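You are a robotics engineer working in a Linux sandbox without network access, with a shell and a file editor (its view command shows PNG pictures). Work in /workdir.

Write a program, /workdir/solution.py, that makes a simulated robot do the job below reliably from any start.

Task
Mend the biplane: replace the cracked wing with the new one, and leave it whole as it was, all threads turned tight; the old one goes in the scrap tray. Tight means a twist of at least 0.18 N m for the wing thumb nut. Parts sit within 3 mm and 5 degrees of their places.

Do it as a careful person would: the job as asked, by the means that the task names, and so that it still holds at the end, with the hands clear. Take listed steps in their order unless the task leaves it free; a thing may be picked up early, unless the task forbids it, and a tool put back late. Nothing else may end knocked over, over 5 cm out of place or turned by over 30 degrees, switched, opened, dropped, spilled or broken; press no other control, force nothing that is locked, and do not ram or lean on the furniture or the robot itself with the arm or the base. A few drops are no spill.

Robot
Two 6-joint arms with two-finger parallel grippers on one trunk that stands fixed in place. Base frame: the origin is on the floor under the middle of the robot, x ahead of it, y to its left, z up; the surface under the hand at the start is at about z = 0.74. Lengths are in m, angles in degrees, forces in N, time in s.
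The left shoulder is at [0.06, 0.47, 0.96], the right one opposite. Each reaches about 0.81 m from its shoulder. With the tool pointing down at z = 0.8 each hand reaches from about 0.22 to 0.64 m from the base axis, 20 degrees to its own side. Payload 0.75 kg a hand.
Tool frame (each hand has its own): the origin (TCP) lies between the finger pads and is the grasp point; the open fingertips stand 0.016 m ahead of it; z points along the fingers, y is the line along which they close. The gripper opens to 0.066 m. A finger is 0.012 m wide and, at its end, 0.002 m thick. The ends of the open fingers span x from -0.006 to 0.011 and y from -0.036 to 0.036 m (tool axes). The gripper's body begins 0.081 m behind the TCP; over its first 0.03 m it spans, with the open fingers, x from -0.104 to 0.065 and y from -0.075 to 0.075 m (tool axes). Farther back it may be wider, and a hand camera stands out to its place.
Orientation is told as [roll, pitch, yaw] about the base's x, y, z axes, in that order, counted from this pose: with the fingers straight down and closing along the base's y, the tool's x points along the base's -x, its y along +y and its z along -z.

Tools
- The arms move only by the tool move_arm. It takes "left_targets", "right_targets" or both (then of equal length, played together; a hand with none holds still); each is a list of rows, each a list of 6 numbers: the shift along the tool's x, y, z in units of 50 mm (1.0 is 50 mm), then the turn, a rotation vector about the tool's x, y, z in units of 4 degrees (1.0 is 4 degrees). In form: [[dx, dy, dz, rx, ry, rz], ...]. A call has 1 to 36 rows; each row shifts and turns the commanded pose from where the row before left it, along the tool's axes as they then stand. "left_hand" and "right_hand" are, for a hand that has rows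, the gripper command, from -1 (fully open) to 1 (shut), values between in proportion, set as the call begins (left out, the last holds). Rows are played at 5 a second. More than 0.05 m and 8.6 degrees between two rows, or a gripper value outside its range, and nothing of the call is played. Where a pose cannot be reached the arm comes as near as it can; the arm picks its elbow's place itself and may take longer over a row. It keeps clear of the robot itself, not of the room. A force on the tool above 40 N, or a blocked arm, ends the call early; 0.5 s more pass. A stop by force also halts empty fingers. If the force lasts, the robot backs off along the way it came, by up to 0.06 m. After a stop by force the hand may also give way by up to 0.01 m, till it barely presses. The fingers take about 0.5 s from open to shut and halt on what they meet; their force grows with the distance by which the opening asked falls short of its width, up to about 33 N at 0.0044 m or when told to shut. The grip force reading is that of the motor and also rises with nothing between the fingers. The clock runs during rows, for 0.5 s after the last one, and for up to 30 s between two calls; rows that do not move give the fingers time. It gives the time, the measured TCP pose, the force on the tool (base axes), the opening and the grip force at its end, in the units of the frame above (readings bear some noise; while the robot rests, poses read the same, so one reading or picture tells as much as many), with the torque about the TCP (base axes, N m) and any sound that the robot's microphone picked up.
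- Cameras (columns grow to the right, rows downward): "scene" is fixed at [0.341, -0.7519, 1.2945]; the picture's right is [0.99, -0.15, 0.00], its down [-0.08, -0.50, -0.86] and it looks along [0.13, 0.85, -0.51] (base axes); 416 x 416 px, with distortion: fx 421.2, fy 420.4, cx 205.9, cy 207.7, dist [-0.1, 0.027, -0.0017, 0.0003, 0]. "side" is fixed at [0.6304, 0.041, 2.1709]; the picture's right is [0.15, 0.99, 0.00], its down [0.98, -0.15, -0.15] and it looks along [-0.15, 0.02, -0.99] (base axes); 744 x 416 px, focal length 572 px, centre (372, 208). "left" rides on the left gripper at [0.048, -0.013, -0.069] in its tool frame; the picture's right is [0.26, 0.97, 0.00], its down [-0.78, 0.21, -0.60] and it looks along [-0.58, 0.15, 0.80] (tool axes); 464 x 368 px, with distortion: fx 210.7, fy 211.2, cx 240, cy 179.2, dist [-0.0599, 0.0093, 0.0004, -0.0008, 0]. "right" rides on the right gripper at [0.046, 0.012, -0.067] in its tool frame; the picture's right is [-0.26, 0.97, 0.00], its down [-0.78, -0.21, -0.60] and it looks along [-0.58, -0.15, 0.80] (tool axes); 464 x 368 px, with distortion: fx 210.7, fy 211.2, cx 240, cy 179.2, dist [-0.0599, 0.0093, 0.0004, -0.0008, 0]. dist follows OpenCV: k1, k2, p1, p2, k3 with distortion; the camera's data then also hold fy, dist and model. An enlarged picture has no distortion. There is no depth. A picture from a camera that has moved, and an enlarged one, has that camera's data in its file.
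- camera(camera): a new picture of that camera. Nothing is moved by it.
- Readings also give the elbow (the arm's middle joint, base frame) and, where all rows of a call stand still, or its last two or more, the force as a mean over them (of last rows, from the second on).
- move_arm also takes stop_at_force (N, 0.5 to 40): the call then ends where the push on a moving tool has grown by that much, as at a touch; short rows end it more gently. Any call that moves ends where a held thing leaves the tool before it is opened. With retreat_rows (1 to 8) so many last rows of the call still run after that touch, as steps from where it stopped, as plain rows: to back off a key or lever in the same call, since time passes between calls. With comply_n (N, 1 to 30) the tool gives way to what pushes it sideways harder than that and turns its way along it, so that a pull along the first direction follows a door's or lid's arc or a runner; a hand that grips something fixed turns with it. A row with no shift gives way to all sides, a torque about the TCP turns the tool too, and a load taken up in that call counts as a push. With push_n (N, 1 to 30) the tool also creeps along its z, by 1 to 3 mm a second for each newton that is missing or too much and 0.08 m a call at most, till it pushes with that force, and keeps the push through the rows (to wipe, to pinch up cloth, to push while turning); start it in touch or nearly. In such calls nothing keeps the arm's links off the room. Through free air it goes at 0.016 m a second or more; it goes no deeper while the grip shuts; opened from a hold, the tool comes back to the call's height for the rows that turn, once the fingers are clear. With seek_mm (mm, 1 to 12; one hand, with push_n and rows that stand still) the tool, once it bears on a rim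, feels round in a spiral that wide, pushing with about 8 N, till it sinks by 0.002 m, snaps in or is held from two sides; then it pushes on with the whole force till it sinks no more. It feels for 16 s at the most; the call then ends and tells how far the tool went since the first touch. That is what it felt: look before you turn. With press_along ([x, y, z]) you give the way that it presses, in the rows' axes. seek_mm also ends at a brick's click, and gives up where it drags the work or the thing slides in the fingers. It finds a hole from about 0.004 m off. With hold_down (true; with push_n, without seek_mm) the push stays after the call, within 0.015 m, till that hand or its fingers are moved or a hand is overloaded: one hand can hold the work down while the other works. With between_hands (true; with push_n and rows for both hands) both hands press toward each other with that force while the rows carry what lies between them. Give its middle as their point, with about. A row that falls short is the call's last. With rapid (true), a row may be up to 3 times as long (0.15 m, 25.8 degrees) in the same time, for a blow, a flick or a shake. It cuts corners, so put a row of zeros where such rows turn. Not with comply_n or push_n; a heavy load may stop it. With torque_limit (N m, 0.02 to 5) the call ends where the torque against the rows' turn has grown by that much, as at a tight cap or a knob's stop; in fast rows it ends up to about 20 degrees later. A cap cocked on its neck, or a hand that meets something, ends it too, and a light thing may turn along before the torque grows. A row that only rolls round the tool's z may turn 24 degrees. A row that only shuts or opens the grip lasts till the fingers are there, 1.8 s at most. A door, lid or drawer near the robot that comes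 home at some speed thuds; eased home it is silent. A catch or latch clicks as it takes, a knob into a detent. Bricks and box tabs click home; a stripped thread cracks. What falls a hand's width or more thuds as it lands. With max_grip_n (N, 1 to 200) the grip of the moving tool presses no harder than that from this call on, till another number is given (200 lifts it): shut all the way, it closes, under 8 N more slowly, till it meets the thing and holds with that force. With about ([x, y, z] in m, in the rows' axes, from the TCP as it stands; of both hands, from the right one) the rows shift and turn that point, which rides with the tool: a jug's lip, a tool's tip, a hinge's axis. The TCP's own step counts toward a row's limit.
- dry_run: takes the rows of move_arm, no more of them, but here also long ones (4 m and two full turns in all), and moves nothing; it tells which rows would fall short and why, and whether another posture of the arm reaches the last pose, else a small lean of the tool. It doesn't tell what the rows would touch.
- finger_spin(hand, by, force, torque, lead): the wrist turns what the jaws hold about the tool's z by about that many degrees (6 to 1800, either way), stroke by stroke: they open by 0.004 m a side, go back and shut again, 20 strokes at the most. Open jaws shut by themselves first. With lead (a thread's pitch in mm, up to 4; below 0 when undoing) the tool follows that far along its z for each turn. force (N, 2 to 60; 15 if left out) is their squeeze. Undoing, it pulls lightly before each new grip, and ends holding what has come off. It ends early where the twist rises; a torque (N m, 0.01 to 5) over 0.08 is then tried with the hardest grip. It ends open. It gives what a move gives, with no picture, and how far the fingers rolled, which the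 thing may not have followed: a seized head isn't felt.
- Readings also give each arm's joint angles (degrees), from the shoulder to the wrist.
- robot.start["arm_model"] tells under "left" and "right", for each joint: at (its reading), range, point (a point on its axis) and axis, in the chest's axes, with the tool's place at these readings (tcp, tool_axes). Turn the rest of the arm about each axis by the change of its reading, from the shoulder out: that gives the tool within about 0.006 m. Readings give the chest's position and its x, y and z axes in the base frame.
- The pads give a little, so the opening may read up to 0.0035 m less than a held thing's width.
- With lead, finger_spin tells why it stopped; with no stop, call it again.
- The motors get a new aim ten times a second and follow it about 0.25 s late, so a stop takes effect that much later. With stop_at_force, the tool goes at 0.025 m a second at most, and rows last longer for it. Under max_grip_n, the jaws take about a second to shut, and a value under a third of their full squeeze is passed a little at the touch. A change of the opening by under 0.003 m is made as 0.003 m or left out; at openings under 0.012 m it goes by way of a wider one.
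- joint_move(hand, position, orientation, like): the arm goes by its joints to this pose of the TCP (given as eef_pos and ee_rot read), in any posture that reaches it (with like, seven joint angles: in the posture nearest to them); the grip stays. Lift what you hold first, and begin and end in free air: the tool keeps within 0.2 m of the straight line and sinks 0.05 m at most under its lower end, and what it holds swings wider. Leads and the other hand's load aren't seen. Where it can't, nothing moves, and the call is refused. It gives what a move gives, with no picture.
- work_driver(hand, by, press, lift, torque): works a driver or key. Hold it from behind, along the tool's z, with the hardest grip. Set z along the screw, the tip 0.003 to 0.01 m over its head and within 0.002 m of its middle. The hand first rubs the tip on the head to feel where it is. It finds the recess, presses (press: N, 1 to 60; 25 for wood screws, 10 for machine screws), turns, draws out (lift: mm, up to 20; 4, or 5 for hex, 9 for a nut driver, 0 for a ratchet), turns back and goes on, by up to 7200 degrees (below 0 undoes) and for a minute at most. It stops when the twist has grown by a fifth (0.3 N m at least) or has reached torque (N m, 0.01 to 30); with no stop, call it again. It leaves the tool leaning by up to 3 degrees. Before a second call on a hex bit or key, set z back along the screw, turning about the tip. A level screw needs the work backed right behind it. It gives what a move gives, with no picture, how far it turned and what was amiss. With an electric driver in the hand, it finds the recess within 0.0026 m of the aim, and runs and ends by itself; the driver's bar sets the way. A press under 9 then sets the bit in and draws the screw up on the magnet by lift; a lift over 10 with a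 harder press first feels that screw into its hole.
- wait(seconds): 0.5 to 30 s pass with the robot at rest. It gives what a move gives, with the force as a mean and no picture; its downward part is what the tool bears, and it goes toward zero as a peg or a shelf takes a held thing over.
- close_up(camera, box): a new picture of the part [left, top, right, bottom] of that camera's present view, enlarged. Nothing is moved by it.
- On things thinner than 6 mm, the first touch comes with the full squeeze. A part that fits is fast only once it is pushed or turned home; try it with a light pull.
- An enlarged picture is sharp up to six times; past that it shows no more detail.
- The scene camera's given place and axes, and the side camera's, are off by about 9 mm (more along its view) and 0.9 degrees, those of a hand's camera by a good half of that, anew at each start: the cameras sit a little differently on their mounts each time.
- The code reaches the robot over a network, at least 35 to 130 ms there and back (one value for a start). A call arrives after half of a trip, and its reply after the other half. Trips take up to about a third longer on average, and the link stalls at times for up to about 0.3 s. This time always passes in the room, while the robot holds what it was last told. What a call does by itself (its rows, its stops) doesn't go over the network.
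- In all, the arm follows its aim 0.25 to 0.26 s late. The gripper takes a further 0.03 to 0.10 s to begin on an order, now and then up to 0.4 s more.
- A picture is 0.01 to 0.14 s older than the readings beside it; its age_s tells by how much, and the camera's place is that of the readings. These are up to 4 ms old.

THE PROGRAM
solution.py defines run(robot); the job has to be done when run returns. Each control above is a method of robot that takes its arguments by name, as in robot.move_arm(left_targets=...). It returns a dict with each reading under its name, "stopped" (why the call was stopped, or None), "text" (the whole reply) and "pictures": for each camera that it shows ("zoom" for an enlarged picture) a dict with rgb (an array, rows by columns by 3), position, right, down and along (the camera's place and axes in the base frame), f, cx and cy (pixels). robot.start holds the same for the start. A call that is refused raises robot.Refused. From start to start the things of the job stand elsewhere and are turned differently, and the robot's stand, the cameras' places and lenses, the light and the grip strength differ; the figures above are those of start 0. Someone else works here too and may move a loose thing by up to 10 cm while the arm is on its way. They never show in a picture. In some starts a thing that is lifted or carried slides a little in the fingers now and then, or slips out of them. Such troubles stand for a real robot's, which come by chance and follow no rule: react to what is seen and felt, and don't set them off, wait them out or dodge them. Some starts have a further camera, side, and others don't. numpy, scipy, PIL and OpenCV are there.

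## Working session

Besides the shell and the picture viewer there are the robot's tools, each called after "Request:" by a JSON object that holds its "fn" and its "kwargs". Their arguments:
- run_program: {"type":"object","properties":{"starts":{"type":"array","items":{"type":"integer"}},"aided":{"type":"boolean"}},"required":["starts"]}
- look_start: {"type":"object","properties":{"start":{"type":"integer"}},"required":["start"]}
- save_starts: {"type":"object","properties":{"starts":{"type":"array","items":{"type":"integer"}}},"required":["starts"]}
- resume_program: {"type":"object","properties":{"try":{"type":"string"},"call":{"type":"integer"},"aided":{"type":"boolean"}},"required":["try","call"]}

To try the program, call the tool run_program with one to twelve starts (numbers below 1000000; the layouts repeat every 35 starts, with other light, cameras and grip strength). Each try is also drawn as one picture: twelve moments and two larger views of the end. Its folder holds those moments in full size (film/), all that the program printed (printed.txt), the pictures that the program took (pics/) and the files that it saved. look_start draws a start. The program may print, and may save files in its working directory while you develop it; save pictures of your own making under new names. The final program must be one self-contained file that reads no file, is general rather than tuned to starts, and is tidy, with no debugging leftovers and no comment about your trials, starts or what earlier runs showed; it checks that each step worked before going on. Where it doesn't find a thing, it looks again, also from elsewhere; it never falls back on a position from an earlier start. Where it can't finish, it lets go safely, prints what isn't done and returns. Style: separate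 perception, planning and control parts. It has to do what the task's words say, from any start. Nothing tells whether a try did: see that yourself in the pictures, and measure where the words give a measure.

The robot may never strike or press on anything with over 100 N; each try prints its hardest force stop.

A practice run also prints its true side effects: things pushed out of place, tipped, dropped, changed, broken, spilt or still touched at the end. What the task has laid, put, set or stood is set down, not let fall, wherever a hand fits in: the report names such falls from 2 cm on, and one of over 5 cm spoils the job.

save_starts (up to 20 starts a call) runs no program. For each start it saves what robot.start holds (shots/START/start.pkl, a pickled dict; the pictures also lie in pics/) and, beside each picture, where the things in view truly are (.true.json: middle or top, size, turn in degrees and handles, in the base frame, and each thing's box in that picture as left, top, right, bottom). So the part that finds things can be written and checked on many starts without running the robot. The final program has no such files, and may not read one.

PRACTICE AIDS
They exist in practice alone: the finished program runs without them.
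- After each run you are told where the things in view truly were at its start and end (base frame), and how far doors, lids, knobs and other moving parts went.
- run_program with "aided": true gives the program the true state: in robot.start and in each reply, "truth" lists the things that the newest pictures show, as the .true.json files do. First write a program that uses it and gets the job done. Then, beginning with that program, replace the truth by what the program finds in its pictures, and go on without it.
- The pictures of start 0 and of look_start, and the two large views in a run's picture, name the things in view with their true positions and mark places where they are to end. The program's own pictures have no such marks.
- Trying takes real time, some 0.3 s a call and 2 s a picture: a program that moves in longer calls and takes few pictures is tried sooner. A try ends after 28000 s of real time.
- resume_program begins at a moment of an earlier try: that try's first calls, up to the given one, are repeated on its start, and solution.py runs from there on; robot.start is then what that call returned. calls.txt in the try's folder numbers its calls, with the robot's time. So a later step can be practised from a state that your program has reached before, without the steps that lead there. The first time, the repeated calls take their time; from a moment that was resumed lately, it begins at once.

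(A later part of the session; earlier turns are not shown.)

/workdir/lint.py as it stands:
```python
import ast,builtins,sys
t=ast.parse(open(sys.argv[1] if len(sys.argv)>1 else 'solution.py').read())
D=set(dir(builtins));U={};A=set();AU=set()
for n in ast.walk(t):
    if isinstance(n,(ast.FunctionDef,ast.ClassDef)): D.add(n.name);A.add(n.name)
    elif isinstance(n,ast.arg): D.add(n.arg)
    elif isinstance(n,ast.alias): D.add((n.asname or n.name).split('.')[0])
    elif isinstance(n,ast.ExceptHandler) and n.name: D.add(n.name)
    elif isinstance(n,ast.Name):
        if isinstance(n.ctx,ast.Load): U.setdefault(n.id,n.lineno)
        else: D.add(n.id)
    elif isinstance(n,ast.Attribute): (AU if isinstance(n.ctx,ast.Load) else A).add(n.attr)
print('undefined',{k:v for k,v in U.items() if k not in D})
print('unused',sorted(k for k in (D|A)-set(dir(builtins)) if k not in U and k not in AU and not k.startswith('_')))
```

```bash
cd /workdir && ls && wc -l src/*.py && cat e.py | head -80 && python3 lint.py
```

```text
an.py
blob.py
blob.txt
build.sh
dev.py
dr.py
e.py
e_drop.py
e_run.py
ed.py
kin.py
last.sh
lg.py
lint.py
mont.py
old
pics
pv.py
runs
shots
solution.py
src
st.py
start0
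sum.sh
t1.py
t10.py
t11.py
t12.py
t13.py
t14.py
t15.py
t16.py
t17.py
t18.py
t19.py
t2.py
t20.py
t21.py
t22.py
t23.py
t24.py
t25.py
t26.py
t27.py
t28.py
t29.py
t3.py
t30.py
t31.py
t32.py
t33.py
t34.py
t35.py
t36.py
t4.py
t5.py
t6.py
t7.py
t8.py
t9.py
tmp
tr.py
vis0.py
xlib.py
    94 src/a_geometry.py
   317 src/b_kit.py
   166 src/c_vision.py
    90 src/d_map.py
   109 src/e_chart.py
   191 src/f_eyes.py
   134 src/g_fallen.py
    67 src/h_arm.py
   299 src/i_hand.py
   127 src/j_plan.py
    97 src/k_regrasp.py
    87 src/l_scout.py
   206 src/m_work.py
   168 src/n_nut.py
    42 src/o_scrap.py
   161 src/p_salvage.py
   198 src/q_job.py
    70 src/z_dev.py
  2623 total
def drop(job,part,rng,where=None):
    """Practice only: let a part fall from a tilted hand, and see whether the program gets it back."""
    h=job.worker
    job.attempt(lambda: job.handler.pick(h,part))
    P=job.world.place(job.kit.plane)
    for _ in range(50):
        near=rng.random()<NEAR[0] if where is None else where
        xy=P[:2,3]+rng.normal(size=2)*.03 if near else np.array([rng.uniform(.33,.5),rng.uniform(.25,.5)])
        goal=down(*xy,TRANSIT+rng.uniform(-.02,.03),bearing(h.outward(np.r_[xy,0]))+rng.uniform(-90,90),rng.uniform(-60,50))@turn('x',rng.uniform(-50,50))
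        low=apply(goal@h.load_pose,np.vstack(part.shape.solids))[:,2].min()
        goal=shift(z=max(0.875-low,0))@goal
        if h.reaches(goal,3): break
    h.travel(goal,TRANSIT)
    last=h.pose()@h.load_pose
    h.let_go();h.play([STILL]*5)
    trace('##### DROP',part.name,'near',near,last[:3,3]*1000)
    setback=Dropped(part,last)
    job.world.put(part,last);job.world.forget(part);job.missing[part]=last
    save(job,f'd{len(LOG)+BASE[0]}',99)
    try: job.recover(setback)
    except Setback as e: trace('##### FAILED',e);return False
    Snapshot(h);tt(NAMES.get(part.name,part.name))
    return True
NEAR=[0.3]
def experiment(job):
    rng=np.random.default_rng(1);k=job.kit
    for part in (k.nut,k.cabin,k.new_wing,k.upper_wing):
        if not drop(job,part,rng,False): break
undefined {}
unused ['persistent_id', 'persistent_load', 'run', 'sys', 'time', 'truth']
```

```bash
cd /workdir && cat src/a_geometry.py src/b_kit.py
```

```text
from itertools import islice

import cv2
import numpy as np
from scipy.ndimage import map_coordinates
from scipy.spatial import ConvexHull
from scipy.spatial.transform import Rotation

# =============================================================================
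# Geometry helpers. Poses are 4x4 matrices, lengths metres, yaws degrees.
# =============================================================================

MM = 0.001
TOOL_DOWN = np.diag([-1.0, 1.0, -1.0])


def pose(rotation=None, position=(0.0, 0.0, 0.0)):
    matrix = np.eye(4)
    matrix[:3, 3] = position
    if rotation is not None:
        matrix[:3, :3] = rotation
    return matrix


def shift(x=0.0, y=0.0, z=0.0):
    return pose(None, (x, y, z))


def turn(axis, degrees):
    return pose(Rotation.from_euler(axis, degrees, degrees=True).as_matrix())


def flat(x, y, z, yaw):
    """A level pose."""
    return shift(x, y, z) @ turn("z", yaw)


def down(x, y, z, yaw, lean=0.0):
    """A pose of the tool that points down, leaning about the line along which the fingers close."""
    return flat(x, y, z, yaw) @ turn("y", lean) @ pose(TOOL_DOWN)


def inverse(matrix):
    rotation = matrix[:3, :3].T
    return pose(rotation, -rotation @ matrix[:3, 3])


def apply(matrix, points):
    return np.asarray(points, float) @ matrix[:3, :3].T + matrix[:3, 3]


def from_vector(vector):
    """The pose of a shift and a rotation vector."""
    return pose(cv2.Rodrigues(np.array(vector[3:], float))[0], vector[:3])


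def to_vector(matrix):
    return np.r_[matrix[:3, 3], Rotation.from_matrix(matrix[:3, :3]).as_rotvec()]


def difference(goal, now):
    """Shift and rotation vector from one pose to another, in base axes."""
    return np.r_[goal[:3, 3] - now[:3, 3], Rotation.from_matrix(goal[:3, :3] @ now[:3, :3].T).as_rotvec()]


def orthonormal(matrix):
    u, _, v = np.linalg.svd(matrix)
    return u @ v


def yaw_of(matrix):
    return bearing(matrix[:2, 0])


def tilt_of(matrix):
    return float(np.degrees(np.arccos(np.clip(abs(matrix[2, 2]), 0.0, 1.0))))


def at_height(matrix, z):
    return shift(z=z - matrix[2, 3]) @ matrix


def bearing(vector):
    return float(np.degrees(np.arctan2(vector[1], vector[0])))


def wrap(degrees, period=360.0):
    return (degrees + period / 2) % period - period / 2


def norm(vector):
    return float(np.linalg.norm(vector))


# =============================================================================
# The kit: shapes of the things, in millimetres. A part's origin is the middle
# of the hole in its top face, with x along the wings' span and y to the tail.
# =============================================================================

TABLE = 0.74

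# Weights of red, green and blue under which an edge shows best.
YELLOW, RED, BLUE = (0.4, 0.4, -0.8), (0.7, -0.9, 0.2), (-0.6, 0.0, 0.6)
SILVER, ORANGE, GREY = (-0.3, 0.0, 1.0), (1.0, -0.5, -0.5), (0.45, 0.35, 0.2)


def segment(a, b, side, colour, step=2.0, trim=0.8):
    """Samples of a straight edge: point, tangent, the side on which the colour is stronger, the colour."""
    a, b = np.array(a, float), np.array(b, float)
    length = norm(b - a)
    tangent = (b - a) / length
    count = max(1, round((length - 2 * trim) / step))
    along = trim + (np.arange(count) + 0.5) / count * (length - 2 * trim)
    side = np.array(side, float) - tangent * (tangent @ side)
    return [np.r_[(a + tangent * d) * MM, tangent, side / norm(side), colour] for d in along]


def arc(radius, z, degrees, outward, colour):
    """Samples of a level circle about the origin."""
    return [np.r_[radius * c * MM, radius * s * MM, z * MM, -s, c, 0, outward * c, outward * s, 0, colour]
            for c, s in zip(np.cos(np.radians(degrees)), np.sin(np.radians(degrees)))]


def hole_edges(radius, colour, z=0.0):
    return arc(radius, z, np.arange(0, 360, 20), 1, colour)


def rounded(half_x, half_y, radius):
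    """The corners of a rounded rectangle, counter-clockwise."""
    corners = []
    for quarter, (a, b) in enumerate(((1, 1), (-1, 1), (-1, -1), (1, -1))):
        for angle in np.radians(90 * quarter + np.array([0, 30, 60, 90])):
            corners.append((a * (half_x - radius) + radius * np.cos(angle), b * (half_y - radius) + radius * np.sin(angle)))
    return np.array(corners)


def block(x, y, z):
    """The corners, in metres, of a box with these three ranges."""
    return np.array([(a, b, c) for a in x for b in y for c in z]) * MM


def outline_edges(outline, colour, step, z=0.0):
    """Samples of each side of a level, counter-clockwise polygon."""
    return [segment((*a, z), (*b, z), (a[1] - b[1], b[0] - a[0], 0), colour, step, 0.4)
            for a, b in zip(outline, np.roll(outline, -1, 0))]


def prism(outline, height):
    return np.array([(x, y, z) for x, y in outline for z in (0, -height)]) * MM


def spots(points, normal, area):
    """Samples of a surface: the point, the outward normal, and the area that each stands for."""
    return [np.r_[np.array(point) * MM, normal, area * MM ** 2] for point in points]


def face_spots(outline, z, facing, step, hole=3.0):
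    """Samples of a level face that looks up (1) or down (-1), with a hole in its middle."""
    xs, ys = (np.arange(-half + half / round(half / step) / 2, half, half / round(half / step)) for half in outline.max(0))
    sides = ConvexHull(outline).equations
    points = [(x, y, z) for x in xs for y in ys if max(sides @ (x, y, 1)) < 0 and np.hypot(x, y) > hole]
    return spots(points, (0, 0, facing), (xs[1] - xs[0]) * (ys[1] - ys[0]))


def wall_spots(outline, top, bottom, step):
    """Samples of the walls of a prism."""
    samples = []
    for a, b in zip(outline, np.roll(outline, -1, 0)):
        length = norm(b - a)
        along, up = ((np.arange(count) + 0.5) / count for count in (int(length / step) + 1, int((top - bottom) / step) + 1))
        points = [(*(a + (b - a) * s), bottom + (top - bottom) * t) for s in along for t in up]
        samples += spots(points, np.r_[b[1] - a[1], a[0] - b[0], 0] / length, length * (top - bottom) / len(points))
    return samples


class Shape:
    """What a thing looks like: a level patch of its paint, the convex solids that it fills, and its edges.

    The first solid is the painted one. A part also has a `skin`: samples of its painted faces and, with areas
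    below zero, of its unpainted marks; and `pinches`: the point, direction and width of ways to grip it.
    """

    skin, pinches, reversible = None, (), False

    def __init__(self, paint, patch, solids, samples=(), symmetry=180.0, patch_height=0.0):
        self.paint, self.patch, self.patch_height = paint, patch * MM, patch_height * MM
        self.solids, self.samples, self.symmetry = solids, np.array(samples), symmetry

    def edges(self, eye):
        """The edges that show from this point."""
        return self.samples

    def fine_yaws(self):
        """The turns to try round a good guess; a near-round thing may have any."""
        return np.arange(-15, 15, 3) if self.symmetry < 90 else (0, -1.5, 1.5, -3, 3)


class Wing(Shape):
    """A board with rounded tips, a stripe near each, and fine rib lines that show from close by."""

    RIBS_SHOW_WITHIN = 0.14

    def __init__(self, half_span, strutted, cracked_at=np.inf):
        edges, ribs = hole_edges(3.3, YELLOW), []
        for a in (1, -1):
            for b in (1, -1):
                edges += segment((0, b * 23, 0), (a * (half_span - 22), b * 23, 0), (0, -b, 0), YELLOW, step=3)
                middle = np.array([a * (half_span - 15), b * 8, 0])
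                tip = [middle + 15 * np.array([a * np.cos(t), b * np.sin(t), 0]) for t in np.radians([0, 30, 60])]
                for p, q in zip(tip, tip[1:]):
                    edges += segment(p, q, middle - p, YELLOW)
                for x in (a * 22 + b * 0.55, a * 40 + b * 0.55):
                    ribs += segment((x, -21, 0), (x, 21, 0), (b, 0, 0), YELLOW, step=5)
                if not strutted:
                    edges += segment((a * (62 + b * 3.4), -12.4, 0), (a * (62 + b * 3.4), 12.4, 0), (a * b, 0, 0), YELLOW)
                    edges += segment((a * 58.6, b * 12.4, 0), (a * 65.4, b * 12.4, 0), (0, b, 0), YELLOW)
            edges += segment((a * half_span, -8, 0), (a * half_span, 8, 0), (-a, 0, 0), YELLOW)
            for inset, side in ((22.35, -a), (13.5, a)):
                x = a * (half_span - inset)
                edges += segment((x, -20.5, 0), (x, 20.5, 0), (side, 0, 0), YELLOW)
        solids = [block((-half_span, half_span), (-23, 23), (-6, 0))]
        skin, self.reversible = [], not strutted
        for z, facing in ((0, 1), (-6, -1)):
            skin += face_spots(rounded(half_span, 23, 15), z, facing, 5.5)
            skin += spots([(a * (half_span - 18), y, z) for a in (1, -1) for y in range(-15, 16, 6)], (0, 0, facing), -100)
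        self.pinches = [((x, 0, -3), (0, 1, 0), 46) for x in (0, 28, -28, 80, -80)]
        self.pinches += [((x, y, -3), (0, 0, 1), 6) for x in (20, -20, 80, -80) for y in (13, -13)]
        for x in (-62, 62) * strutted:
            solids.append(np.vstack([block((x - 3, x + 3), (-15, 15), (-42, -6)), block((x - 3, x + 3), (-12, 12), (-48, -42))]))
            skin += spots([(x, y, z) for y in (-11, 11) for z in (-8, -14, -20)], (0, 0, -1), -120)
            self.pinches += [((x, y, -39), (1, 0, 0), 6) for y in (-9, 0, 9)]
        self.skin = np.array(skin)
        edges, self.ribs = (np.array([sample for sample in samples if sample[0] < cracked_at * MM]) for samples in (edges, ribs))
        super().__init__("yellow", rounded(half_span, 23, 15), solids, edges, 360.0 if np.isfinite(cracked_at) else 180.0)

    def edges(self, eye):
        return np.vstack([self.samples, self.ribs[np.linalg.norm(self.ribs[:, :3] - eye, axis=1) < self.RIBS_SHOW_WITHIN]])


class Nut(Shape):
    """A twelve-sided knob on a collar."""

    def __init__(self):
        angles = np.radians(np.arange(0, 360, 30))
        knob, collar = (radius * np.c_[np.cos(angles), np.sin(angles)] for radius in (14.05, 7.5))
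        edges = sum(outline_edges(knob, YELLOW, 1.6), hole_edges(3.15, YELLOW))
        super().__init__("yellow", knob, [prism(knob, 8), prism(collar, 13)], edges, symmetry=30.0)
        skin = face_spots(knob, 0, 1, 2.5) + face_spots(knob, -8, -1, 2.5, hole=7.5) + face_spots(collar, -13, -1, 2.5)
        skin += wall_spots(knob, 0, -8, 3) + wall_spots(collar, -8, -13, 4)
        for z, facing in ((0, 1), (-13, -1)):
            skin += spots([(x, y, z) for x in (-1.2, 1.2) for y in (-1.2, 1.2)], (0, 0, facing), -15)
        self.skin = np.array(skin)
        self.pinches = [((0, 0, -4), (np.cos(angle), np.sin(angle), 0), 28) for angle in angles[:6] + np.radians(15)]


class Tray(Shape):
    """A shallow tray with walls that lean outward, known by its silhouette."""

    def __init__(self):
        rim = rounded(135.5, 60.5, 12)
        walls = [block((s * 130, s * 135), (-60, 60), (-22, 0)) for s in (1, -1)]
        walls += [block((-135, 135), (s * 55, s * 60), (-22, 0)) for s in (1, -1)]
        super().__init__("orange", rim, walls)
        self.tops, self.feet = outline_edges(rim, ORANGE, 6, -1), outline_edges(rounded(132, 57, 9), ORANGE, 6, -20)

    def edges(self, eye):
        edges = []
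        for top, foot in zip(self.tops, self.feet):
            outward = np.cross(top[0][3:6], top[0][:3] - foot[0][:3])
            edges += foot if (eye - top[0][:3]) @ outward > 0 else top
        return np.array(edges)


class Cabin(Shape):
    """A block with a rounded top edge, known by its silhouette."""

    FILLET = 1.7 * MM

    def __init__(self):
        outline = rounded(12.1, 22.65, 4.1)
        super().__init__("red", outline, [prism(outline, 36)], hole_edges(3.0, RED, z=-1.6))
        self.tops, self.feet = (outline_edges(outline, RED, 1.5, z) for z in (0, -36))
        self.corners = [segment((*p, 0), (*p, -36), (*-p, 0), RED, 3, 3) for p in outline]
        box = np.array([(12, 22), (-12, 22), (-12, -22), (12, -22)])
        skin = face_spots(box, 0, 1, 3.5) + face_spots(box, -36, -1, 3.5) + wall_spots(box, 0, -36, 4)
        for side in (1, -1):
            skin += spots([(12 * side, y, z) for y in (-14, -6, 6, 14) for z in (-9, -14)], (side, 0, 0), -100)
        self.skin = np.array(skin)
        self.pinches = [((x, 0, z), (0, 1, 0), 45) for x, z in ((0, -18), (0, -9), (0, -27), (6, -18), (-6, -18))]
        self.pinches += [((0, y, z), (1, 0, 0), 24) for y, z in ((0, -18), (0, -9), (0, -27), (12, -18), (-12, -18))]

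    def edges(self, eye):
        facing = [(eye - side[0][:3]) @ side[0][6:9] < 0 for side in self.tops]
        tops, others = [], list(self.samples)
        for k, faces_eye in enumerate(facing):
            tops += [] if faces_eye else self.tops[k]
            others += (self.feet[k] if faces_eye else []) + (self.corners[k] if faces_eye != facing[k - 1] else [])
        tops = np.array(tops)
        outward = np.cross(tops[:, 3:6], eye - tops[:, :3])
        tops[:, :3] += self.FILLET * (tops[:, 6:9] - (0, 0, 1) + outward / np.linalg.norm(outward, axis=1)[:, None])
        return np.vstack([tops, others])


class Fuselage(Shape):
    """The origin is at the foot of the stud, on the floor of the notch that takes the lower wing."""

    def __init__(self):
        tailplane = np.array([(43, 112), (43, 127), (-43, 127), (-43, 112), (-9, 100), (9, 100)])
        solids = [prism(tailplane, 5) + (0, 0, 17.6 * MM),
                  block((-9, 9), (-56, -23.5), (-10, 21.8)), block((-9, 9), (23.5, 98), (-10, 21.8)),
                  block((-9, 9), (105, 132), (10, 50)), block((-3, 3), (-3, 3), (0, 59)),
                  block((-36, 36), (-65, -57), (5, 25)), block((-55, 55), (-51, 100), (-58, -46)),
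                  block((-34, 34), (-50, -22), (-46, -14)), block((-9, 9), (-24, 90), (-46, -2))]
        super().__init__("yellow", tailplane, solids, symmetry=360.0, patch_height=17.6)
        self.flanks = {}
        for s in (1, -1):
            x, tops = s * 8.9, ((-50, -26), (26, 92))
            near, far = segment((x, -21, 0), (x, 21, 0), (0, 0, -1), BLUE), []
            for front, back in tops:
                near += segment((x, front, 21.8), (x, back, 21.8), (s, 0, -1), BLUE)
                far += segment((x, front, 21.8), (x, back, 21.8), (s, 0, 0), GREY, step=4)
            for y in (-23.5, 23.5):
                near += segment((x, y, 3), (x, y, 20), (0, y, 0), BLUE, step=1.5)
            tail = segment((s * 24, 127.2, 17.6), (s * 38, 127.2, 17.6), (0, -1, 0), YELLOW, step=1.5)
            tail += segment((s * 16, 102.7, 17.6), (s * 37, 110.5, 17.6), (0, 1, 0), YELLOW)
            tail += segment((s * 43.5, 113, 17.6), (s * 43.5, 121, 17.6), (-s, 0, 0), YELLOW)
            self.flanks[s] = near, far, tail

    def edges(self, eye):
        edges = []
        for s, (near, far, tail) in self.flanks.items():
            edges += tail + (near if s * eye[0] > 20 * MM else far if s * eye[0] < 9 * MM else [])
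        toward, fan = bearing(eye), np.linspace(-75, 75, 9)
        edges += arc(3, 49, toward + fan, -1, SILVER) + arc(3, 57.8, toward + 180 + fan, -1, SILVER)
        for angle in np.radians([toward - 90, toward + 90]):
            rim = 3 * np.array([np.cos(angle), np.sin(angle), 0])
            edges += segment(rim + (0, 0, 49), rim + (0, 0, 57), -rim, SILVER, step=1.0)
        return np.array(edges)


class Fingers:
    """The fingers at an opening, in the tool's frame."""

    LINES = (((8.52, 2.51, 15.0), (13.19, 12.45, -8.0), (1, 0.3, 0.3), 2.0),
             ((8.0, 0.05, 16.06), (-1.0, -0.1, 15.9), (0, -1, 0.3), 1.0),
             ((-2.47, 0.19, 13.0), (-21.63, 5.55, -40.0), (-0.5, -1, 0.3), 3.0))
    CORNERS = ((8.5, 0, 16), (8.5, 2.5, 16), (-2, 0, 16), (-2, 2.5, 16), (20, 26, -40), (20, 60, -50),
               (-30, 7, -62), (-30, 60, -62), (-22, 5, -40))

    def __init__(self, opening):
        self.samples, self.solids = [], []
        gap = np.array([0, opening / MM / 2, 0])
        for mirror in np.array([(1, 1, 1), (1, -1, 1)]):
            self.solids.append((self.CORNERS + gap) * mirror * MM)
            for a, b, side, step in self.LINES:
                self.samples += segment((a + gap) * mirror, (b + gap) * mirror, side * mirror, GREY, step, 0.5)

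    def edges(self, eye):
        return np.array(self.samples)


class Thing:
    """A thing of the job: the height of its origin, and the thing that it is mounted on."""

    def __init__(self, name, shape, level):
        self.name, self.shape, self.level, self.carrier = name, shape, level, None


class Part(Thing):
    """A thing that goes on the stud, with its top at `seat` above the table and a hole `bore` long.

    With its top at `gate` it enters the notch, the slots or the thread.
    It is held across `width`, with the TCP `aside` from its hole and the fingertips `depth` under its top,
    but no lower than the one of its `floors` that it lies on.
    """

    def __init__(self, name, shape, seat, gate, height, bore, width, aside, depth):
        super().__init__(name, shape, TABLE + seat * MM)
        self.seat, self.gate = self.level, TABLE + gate * MM
        self.height, self.bore, self.width, self.aside, self.depth = np.array([height, bore, width, aside, depth]) * MM
        self.floors = [TABLE]


STUD_TIP, NOTCH_FLOOR, PLANE_MIDDLE = TABLE + 0.117, TABLE + 0.058, np.array([0.0, 0.034, 0.0])
REST_TOP, TRAY_RIM, TRAY_FLOOR = TABLE + 0.014, TABLE + 0.022, TABLE + 0.004


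class Kit:
    def __init__(self):
        self.plane = Thing("biplane", Fuselage(), NOTCH_FLOOR)
        self.tray = Thing("scrap tray", Tray(), TRAY_RIM)
        self.old_wing = Part("cracked wing", Wing(100, False, cracked_at=38), 64, 86, 6, 6, 46, 28, 17)
        self.new_wing = Part("new wing", Wing(100, False), 64, 86, 6, 6, 46, 28, 17)
        self.cabin = Part("cabin", Cabin(), 100, 116, 36, 36, 45, 3, 16.5)
        self.upper_wing = Part("upper wing", Wing(112, True), 106, 112, 48, 6, 46, 28, 17)
        self.nut = Part("thumb nut", Nut(), 119, 125, 13, 13, 28, 0, 15)
        self.parts = [self.old_wing, self.new_wing, self.cabin, self.upper_wing, self.nut]
        self.wings = [self.old_wing, self.new_wing, self.upper_wing]
        self.things = [self.plane, self.tray] + self.parts
        self.new_wing.level = REST_TOP + self.new_wing.height
        self.old_wing.floors.append(TRAY_FLOOR)
        self.new_wing.floors.append(REST_TOP)
        self.nut.floors.append(self.upper_wing.seat + 1.2 * MM)
        for part in (self.old_wing, self.cabin, self.upper_wing, self.nut):
            part.carrier = self.plane

    def mounted(self):
        """The parts on the plane, from the bottom up."""
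        return [part for part in self.parts if part.carrier is self.plane]
```

```bash
cd /workdir && cat src/c_vision.py src/d_map.py src/e_chart.py
```

```text
# =============================================================================
# Perception: pictures, and fitting a shape's edges to them
# =============================================================================

PIXEL_NOISE = 0.7
NUDGES = [from_vector(1e-6 * row) for row in np.eye(6)]


class View:
    """One picture with its lens model, and the solids that hide parts of the scene in it."""

    def __init__(self, picture):
        self.rgb = np.asarray(picture["rgb"], np.float32)
        self.height, self.width = self.rgb.shape[:2]
        self.focal = np.array([picture["f"], picture.get("fy", picture["f"])], float)
        self.centre = np.array([picture["cx"], picture["cy"]], float) - 0.5
        self.distortion = np.array(picture.get("dist", np.zeros(5)), float)
        axes = np.array([picture["right"], picture["down"], picture["along"]], float).T
        self.given = pose(orthonormal(axes), picture["position"])
        self.screens = []
        self._blurred = {}

    def project(self, points):
        """Pixels of points given in the camera's frame."""
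        depth = np.maximum(points[..., 2], 1e-3)
        x, y = points[..., 0] / depth, points[..., 1] / depth
        k1, k2, p1, p2, k3 = self.distortion
        r2 = np.minimum(x * x + y * y, 2.5)
        gain = 1 + r2 * (k1 + r2 * (k2 + r2 * k3))
        u = x * gain + 2 * p1 * x * y + p2 * (r2 + 2 * x * x)
        v = y * gain + p1 * (r2 + 2 * y * y) + 2 * p2 * x * y
        return np.stack([u, v], -1) * self.focal + self.centre

    def rays(self):
        """For each pixel, the point that it shows at a depth of one metre."""
        pixels = np.dstack(np.meshgrid(np.arange(self.width), np.arange(self.height))).astype(float)
        points = cv2.undistortPoints((pixels - self.centre).reshape(-1, 1, 2) / self.focal, np.eye(3), self.distortion)
        return np.dstack([points.reshape(self.height, self.width, 2), np.ones((self.height, self.width))])

    def covered_by(self, solids):
        """Which pixels these solids cover, with some margin."""
        self.screen_off(solids, 3 * MM)
        covered = ~self.shows(self.rays()[1::3, 1::3])
        return cv2.resize(covered.astype(np.float32), (self.width, self.height)) > 0.1

    def blurred(self, sigma):
        if sigma not in self._blurred:
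            self._blurred[sigma] = cv2.GaussianBlur(self.rgb, (0, 0), sigma)
        return self._blurred[sigma]

    def colours(self, pixels, sigma):
        image, where = self.blurred(sigma), [pixels[..., 1], pixels[..., 0]]
        return np.stack([map_coordinates(image[..., c], where, order=1, mode="nearest") for c in range(3)], -1)

    def indices(self, pixels):
        return (np.clip(np.rint(pixels[..., 1]), 0, self.height - 1).astype(int),
                np.clip(np.rint(pixels[..., 0]), 0, self.width - 1).astype(int))

    def screen_off(self, solids, margin=1.2 * MM):
        """Take these convex solids, given in the camera's frame, to hide what lies behind them."""
        self.screens = [ConvexHull(corners).equations - (0, 0, 0, margin) for corners in solids]

    def shows(self, points):
        pixels = self.project(points)
        shown = (pixels > 2).all(-1) & (pixels < (self.width - 3, self.height - 3)).all(-1)
        shown &= (points[..., 2] > 0.01) & (np.linalg.norm(points[..., :2], axis=-1) < 1.6 * points[..., 2])
        short_of_point = 1 - 3 * MM / np.linalg.norm(points, axis=-1)
        for faces in self.screens:
            slope = points @ faces[:, :3].T + 1e-12
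            crossing = -faces[:, 3] / slope
            enters = np.where(slope < 0, crossing, 0.0).max(-1)
            leaves = np.where(slope > 0, crossing, 1.0).min(-1)
            shown &= enters >= np.minimum(leaves, short_of_point)
        return shown


def find_edges(view, edges, placed, reach, sigma):
    """Look along each sample's normal for its edge: the pixels, the normals, and which were found."""
    points, rotation = apply(placed, edges[:, :3]), placed[:3, :3]
    pixels = view.project(points)
    tangents = view.project(points + 1e-4 * edges[:, 3:6] @ rotation.T) - pixels
    normals = np.c_[-tangents[:, 1], tangents[:, 0]]
    normals /= np.linalg.norm(normals, axis=1)[:, None] + 1e-12
    sides = view.project(points + 1e-4 * edges[:, 6:9] @ rotation.T) - pixels
    normals *= np.where((sides * normals).sum(1) < 0, -1.0, 1.0)[:, None]
    steps = np.arange(-reach - 1, reach + 1.01, 0.5)
    profile = (view.colours(pixels[:, None] + steps[:, None] * normals[:, None], sigma) * edges[:, None, 9:12]).sum(-1)
    slope, steps = profile[:, 2:] - profile[:, :-2], steps[1:-1]
    peaks = (slope[:, 1:-1] >= slope[:, :-2]) & (slope[:, 1:-1] >= slope[:, 2:])
    best = 1 + np.argmax(peaks * slope[:, 1:-1] * (1 - 0.3 * (steps[1:-1] / reach) ** 2), 1)
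    before, peak, after = (slope[np.arange(len(best)), best + k] for k in (-1, 0, 1))
    offset = steps[best] + 0.25 * np.clip((before - after) / np.minimum(before - 2 * peak + after, -1e-6), -2, 2)
    found = (peak > 3.0 / max(sigma, 1.0)) & (peak >= before) & (peak >= after)
    return pixels + offset[:, None] * normals, normals, found


def shown_edges(view, shape, placed):
    edges = shape.edges(inverse(placed)[:3, 3])
    return edges[view.shows(apply(placed, edges[:, :3]))]


class Fit:
    """A shape's pose in a camera's frame, and how well the picture bears it out along x and along y."""

    def __init__(self, placed, information, edges, matched):
        self.placed, self.information, self.matched = placed, information, int(matched.sum())
        groups = [abs(edges[:, 3 + axis]) < 0.7 for axis in (0, 1)]
        self.share = min(matched[group].sum() / (group.sum() + 3) for group in groups)
        self.good = self.share > 0.55 and self.matched >= 25


def fit_edges(view, shape, guess, spread, prior=None, reaches=(8, 4, 2.5, 2, 2)):
    """Move a shape, within about `spread` of `prior` in its own axes, till its edges lie on those in the view."""
    prior = guess if prior is None else prior
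    stiffness = 1 / np.asarray(spread, float) ** 2
    placed = guess
    for reach in reaches:
        edges = shown_edges(view, shape, placed)
        pixels, normals, found = find_edges(view, edges, placed, reach, 1.5 if reach > 6 else 1.0 if reach > 3 else 0.7)

        def residuals(at):
            return ((view.project(apply(at, edges[:, :3])) - pixels) * normals).sum(1)

        for iteration in range(4):
            error = residuals(placed)
            jacobian = np.stack([(residuals(placed @ nudge) - error) / 1e-6 for nudge in NUDGES], 1)
            scale = max(reach * 0.5 ** (iteration + 1), 0.5)
            weight = found / (1 + (error / scale) ** 2) ** 2 / PIXEL_NOISE ** 2
            information = jacobian.T @ (jacobian * weight[:, None])
            pull = jacobian.T @ (weight * error) + stiffness * to_vector(inverse(prior) @ placed)
            placed = placed @ from_vector(-np.linalg.solve(information + np.diag(stiffness), pull))
    return Fit(placed, information, edges, found & (abs(residuals(placed)) < 1.0))


def search_edges(view, shape, guess, shifts, yaws=(0.0,), gap=2 * MM):
    """The best of a grid of shifts and yaws of a shape, by the contrast across its edges."""
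    edges = shown_edges(view, shape, guess)
    edges = edges[::max(1, len(edges) // 100)]
    size = gap * view.focal[0] / max(norm(guess[:3, 3]), 0.05)
    image = view.blurred(round(max(0.7, 0.4 * size), 1))
    best_score, best = -np.inf, guess
    for yaw in yaws:
        turned = turn("z", yaw)
        points = apply(turned, edges[:, :3])[None] + shifts[:, None]
        across = gap * apply(turned, edges[:, 6:9])
        strong, weak = (image[view.indices(view.project(apply(guess, points + s * across)))] for s in (1, -1))
        scores = np.clip(((strong - weak) * edges[:, 9:12]).sum(-1), -30, 40).sum(1)
        k = int(np.argmax(scores))
        if scores[k] > best_score:
            best_score, best = scores[k], guess @ shift(*shifts[k]) @ turned
    return best


def grid(radius, step, heights=(0.0,)):
    line = np.arange(-round(radius / step), round(radius / step) + 1) * step
    return np.array([(x, y, z) for x in line for y in line for z in heights])


def find_mount(view, opening, nominal):
    """Where a hand's camera truly sits in its tool's frame, from the outline of the fingers."""
    fingers = Fingers(opening)
    guess = search_edges(view, fingers, inverse(nominal), grid(14 * MM, MM, np.arange(-15, 16, 3) * MM), gap=MM)
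    fit = fit_edges(view, fingers, guess, [0.02] * 3 + [0.005] * 3, reaches=(5, 3, 2, 2))
    return inverse(fit.placed)


# =============================================================================
# Perception: where the things are, and how far the arms' readings are off
# =============================================================================

SIDES = ("left", "right")
ARM_DOUBT = np.r_[np.radians([0.7, 1.0, 1.2, 2.0, 2.0, 2.0]), [0.0008] * 3, np.radians([0.5, 0.5, 0.5])]
SIGHTING_NOISE = np.r_[[0.00025] * 3, np.radians([0.15, 0.15, 0.1])]
DRIFT_PER_METRE = 0.25


class Map:
    """A Kalman filter over the errors of both arms and the places (x, y, yaw) of the things.

    The place of a mounted part counts from the thing that carries it.
    """

    def __init__(self, things):
        self.slots = {side: np.arange(12) + 12 * k for k, side in enumerate(SIDES)}
        self.slots.update({thing: np.arange(3) + 24 + 3 * k for k, thing in enumerate(things)})
        self.state = np.zeros(24 + 3 * len(things))
        self.covariance = np.diag(np.r_[ARM_DOUBT, ARM_DOUBT, np.zeros(3 * len(things))] ** 2)
        self.known, self.last_seen_from = [], {}

    def arm_errors(self, side):
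        return self.state[self.slots[side]]

    def put(self, thing, place, doubt=0.03, yaw_doubt=15.0):
        """Enter a thing, forgetting what was known of it."""
        slot = self.slots[thing]
        self.state[slot] = place[0, 3], place[1, 3], np.radians(yaw_of(place))
        self.covariance[slot, :] = self.covariance[:, slot] = 0
        self.loosen(thing, doubt, yaw_doubt)
        if thing not in self.known:
            self.known.append(thing)

    def forget(self, thing):
        if thing in self.known:
            self.known.remove(thing)

    def loosen(self, thing, doubt, yaw_doubt):
        """The thing may have shifted and turned by about this much."""
        slot = self.slots[thing]
        self.covariance[slot, slot] += np.array([doubt, doubt, np.radians(yaw_doubt)]) ** 2

    def offset(self, thing, state=None):
        x, y, yaw = (self.state if state is None else state)[self.slots[thing]]
        return flat(x, y, 0.0, np.degrees(yaw))

    def place(self, thing, state=None):
        base = self.offset(thing.carrier, state) if thing.carrier else np.eye(4)
        return base @ self.offset(thing, state) @ shift(z=thing.level)

    def seen_in(self, shot, thing, state=None):
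        """The thing's pose in the frame of the camera that took a snapshot."""
        state = self.state if state is None else state
        return inverse(shot.camera(state[self.slots[shot.side]])) @ self.place(thing, state)

    def drift(self, shot):
        """An arm's errors change as it goes to another posture."""
        arm, here = self.slots[shot.side], shot.camera(np.zeros(12))
        way = difference(here, self.last_seen_from.get(shot.side, here))
        self.last_seen_from[shot.side] = here
        self.covariance[arm, arm] += (ARM_DOUBT * DRIFT_PER_METRE * (norm(way[:3]) + 0.1 * norm(way[3:]))) ** 2

    def update(self, shot, thing, fit, most_surprise):
        """Take in a sighting of a level thing, unless it is too far from what was expected."""
        self.drift(shot)
        noise = np.linalg.inv(fit.information + np.eye(6)) + np.diag(SIGHTING_NOISE ** 2)
        involved = np.concatenate([self.slots[key] for key in (shot.side, thing, thing.carrier) if key])

        def miss(state):
            return to_vector(inverse(fit.placed) @ self.seen_in(shot, thing, state))

        state = self.state
        for _ in range(3):
            error, jacobian = miss(state), np.zeros((6, len(state)))
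            for k in involved:
                jacobian[:, k] = (miss(state + 1e-6 * np.eye(len(state))[k]) - error) / 1e-6
            innovation = -error - jacobian @ (self.state - state)
            spread = jacobian @ self.covariance @ jacobian.T + noise
            gain = self.covariance @ jacobian.T @ np.linalg.inv(spread)
            state = self.state + gain @ innovation
        surprise = innovation @ np.linalg.solve(spread, innovation)
        trace("update", thing.name, fit.matched, round(fit.share, 2), innovation * S6, round(surprise, 1))  #DEV
        if surprise > most_surprise:
            return False
        self.state, self.covariance = state, self.covariance - gain @ spread @ gain.T
        return True


# =============================================================================
# Perception: the table from above, by colour
# =============================================================================

CELL = 4 * MM
CELLS = np.stack(np.meshgrid(np.arange(0.10, 0.92, CELL), np.arange(-0.80, 0.88, CELL), indexing="ij"), -1)
UNSEEN, OTHER, BARE, PALE = 0, 1, 2, 3
PAINTS = {"yellow": 4, "red": 5, "orange": 6}


def tones(view):
    """Each pixel's hue, saturation and lightness, taking those of the table in the same picture as the measure."""
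    red, green, blue = np.moveaxis(view.blurred(0.7), -1, 0)
    hue, saturation = (green - blue) / np.maximum(red - blue, 1), (red - blue) / np.maximum(red, 1)
    brown = (red > 60) & (hue > 0.3) & (hue < 0.54) & (saturation > 0.25) & (saturation < 0.62)
    table = [np.median(tone[brown]) for tone in (hue, saturation, red)] if brown.sum() > 500 else (0.45, 0.42, 125.0)
    return hue - table[0], saturation - table[1], red / table[2]


def classify(view, darkest=0.6):
    """Sort the pixels by their colour."""
    hue, saturation, light = tones(view)
    labels = np.full(hue.shape, OTHER, np.uint8)
    labels[(abs(hue) < 0.055) & (abs(saturation) < 0.12) & (light > 0.55) & (light < 1.4)] = BARE
    labels[(saturation < -0.2) & (light > 0.85)] = PALE
    vivid = (saturation > 0.12) & (light > darkest)
    labels[vivid & (hue > np.clip(0.3 - 0.5 * saturation, 0.1, 0.15))] = PAINTS["yellow"]
    labels[vivid & (hue < -0.22)] = PAINTS["red"]
    labels[vivid & (hue >= -0.22) & (hue < -0.03) & (saturation > 0.18)] = PAINTS["orange"]
    return labels


def morph(mask, operation, size):
    return cv2.morphologyEx(mask.astype(np.uint8), operation, np.ones((int(size),) * 2, np.uint8)) > 0


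def stencil(polygon, yaw, margin=0.0):
    """A polygon, turned and widened, as a kernel of cells about its origin."""
    half = int((np.linalg.norm(polygon, axis=1).max() + 0.03) / CELL)
    corners = polygon @ turn("z", yaw)[:2, :2].T / CELL + half
    fine = np.zeros((4 * (2 * half + 1),) * 2, np.uint8)
    corners = np.rint(4 * corners[:, ::-1] + 1.5).astype(np.int32)
    cv2.fillPoly(fine, [corners], 1)
    if margin:
        cv2.polylines(fine, [corners], True, 1, int(8 * margin / CELL))
    return cv2.resize(fine.astype(np.float32), None, fx=0.25, fy=0.25, interpolation=cv2.INTER_AREA)


class Snapshot:
    """A picture from a hand's camera, or an enlarged part of it, with the posture in which it was taken."""

    def __init__(self, hand, box=None):
        self.hand, self.side, self.joints = hand, hand.side, hand.joints()
        self.fingers = [apply(inverse(hand.mount), solid) for solid in Fingers(hand.reading("width")).solids]
        self.load, self.load_pose = hand.load, hand.load_pose
        self.view = hand.link.picture(hand.side, box)
        self._labels = None

    def camera(self, errors=None):
        return self.hand.pose(errors, self.joints) @ self.hand.mount

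    def own_solids(self):
        """The fingers and what they hold, in the camera's frame."""
        held = self.load.shape.solids if self.load else []
        return self.fingers + [apply(inverse(self.hand.mount) @ self.load_pose, solid) for solid in held]

    def chart(self, z):
        """The colour that shows at each cell of a level plane."""
        if self._labels is None:
            self._labels = classify(self.view)
        camera = self.camera()
        points = apply(inverse(camera), np.dstack([CELLS, np.full(CELLS.shape[:2], z)]))
        near = np.linalg.norm(points, axis=-1) < 2.8 * (camera[2, 3] - z)
        labels = self._labels[self.view.indices(self.view.project(points[near]))]
        chart = np.full(near.shape, UNSEEN, np.uint8)
        chart[near] = np.where(self.view.shows(points[near]), labels, UNSEEN)
        return chart


def find_patches(chart, shape, count=2):
    """Where the shape's patch of paint stands out from its surroundings: score, x, y and yaw of the best places."""
    painted = chart == PAINTS[shape.paint]
    inside = np.where(painted, 1.0, np.where(chart == UNSEEN, 0.0, -0.6)).astype(np.float32)
    around = np.select([painted | (chart == PALE), chart == BARE, chart == OTHER], [-1.0, 1.0, 0.5]).astype(np.float32)
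    yaws, scores = np.arange(0.0, shape.symmetry, 6.0), []
    for yaw in yaws:
        body = stencil(shape.patch, yaw)
        ring = stencil(shape.patch, yaw, 12 * MM) - stencil(shape.patch, yaw, 3 * MM)
        fill = cv2.filter2D(inside, -1, body / body.sum(), borderType=cv2.BORDER_CONSTANT)
        frame = cv2.filter2D(around, -1, ring / ring.sum(), borderType=cv2.BORDER_CONSTANT)
        scores.append(np.where(fill > 0.25, fill + frame, 0.0))
    best, best_yaw = np.max(scores, 0), yaws[np.argmax(scores, 0)]
    found = []
    while len(found) < count and best.max() > 0.6:
        cell = np.unravel_index(np.argmax(best), best.shape)
        found.append((float(best[cell]), *CELLS[cell], best_yaw[cell]))
        best[np.linalg.norm(CELLS - CELLS[cell], axis=-1) < 0.05] = 0
    return found


def chart_heights(charts):
    """A rough height above the table for each cell: none where it shows bare, much where something pale stands."""
    charts = np.array(charts)
    bare = (charts == BARE).sum(0) > 0.45 * (charts != UNSEEN).sum(0)
    bare = morph(morph(bare, cv2.MORPH_CLOSE, 3), cv2.MORPH_OPEN, 7)
    pale = morph(morph((charts == PALE).any(0) & ~bare, cv2.MORPH_OPEN, 3), cv2.MORPH_CLOSE, 21)
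    return np.where(pale, 0.3, np.where(bare, 0.0, 0.03)).astype(np.float32)
```

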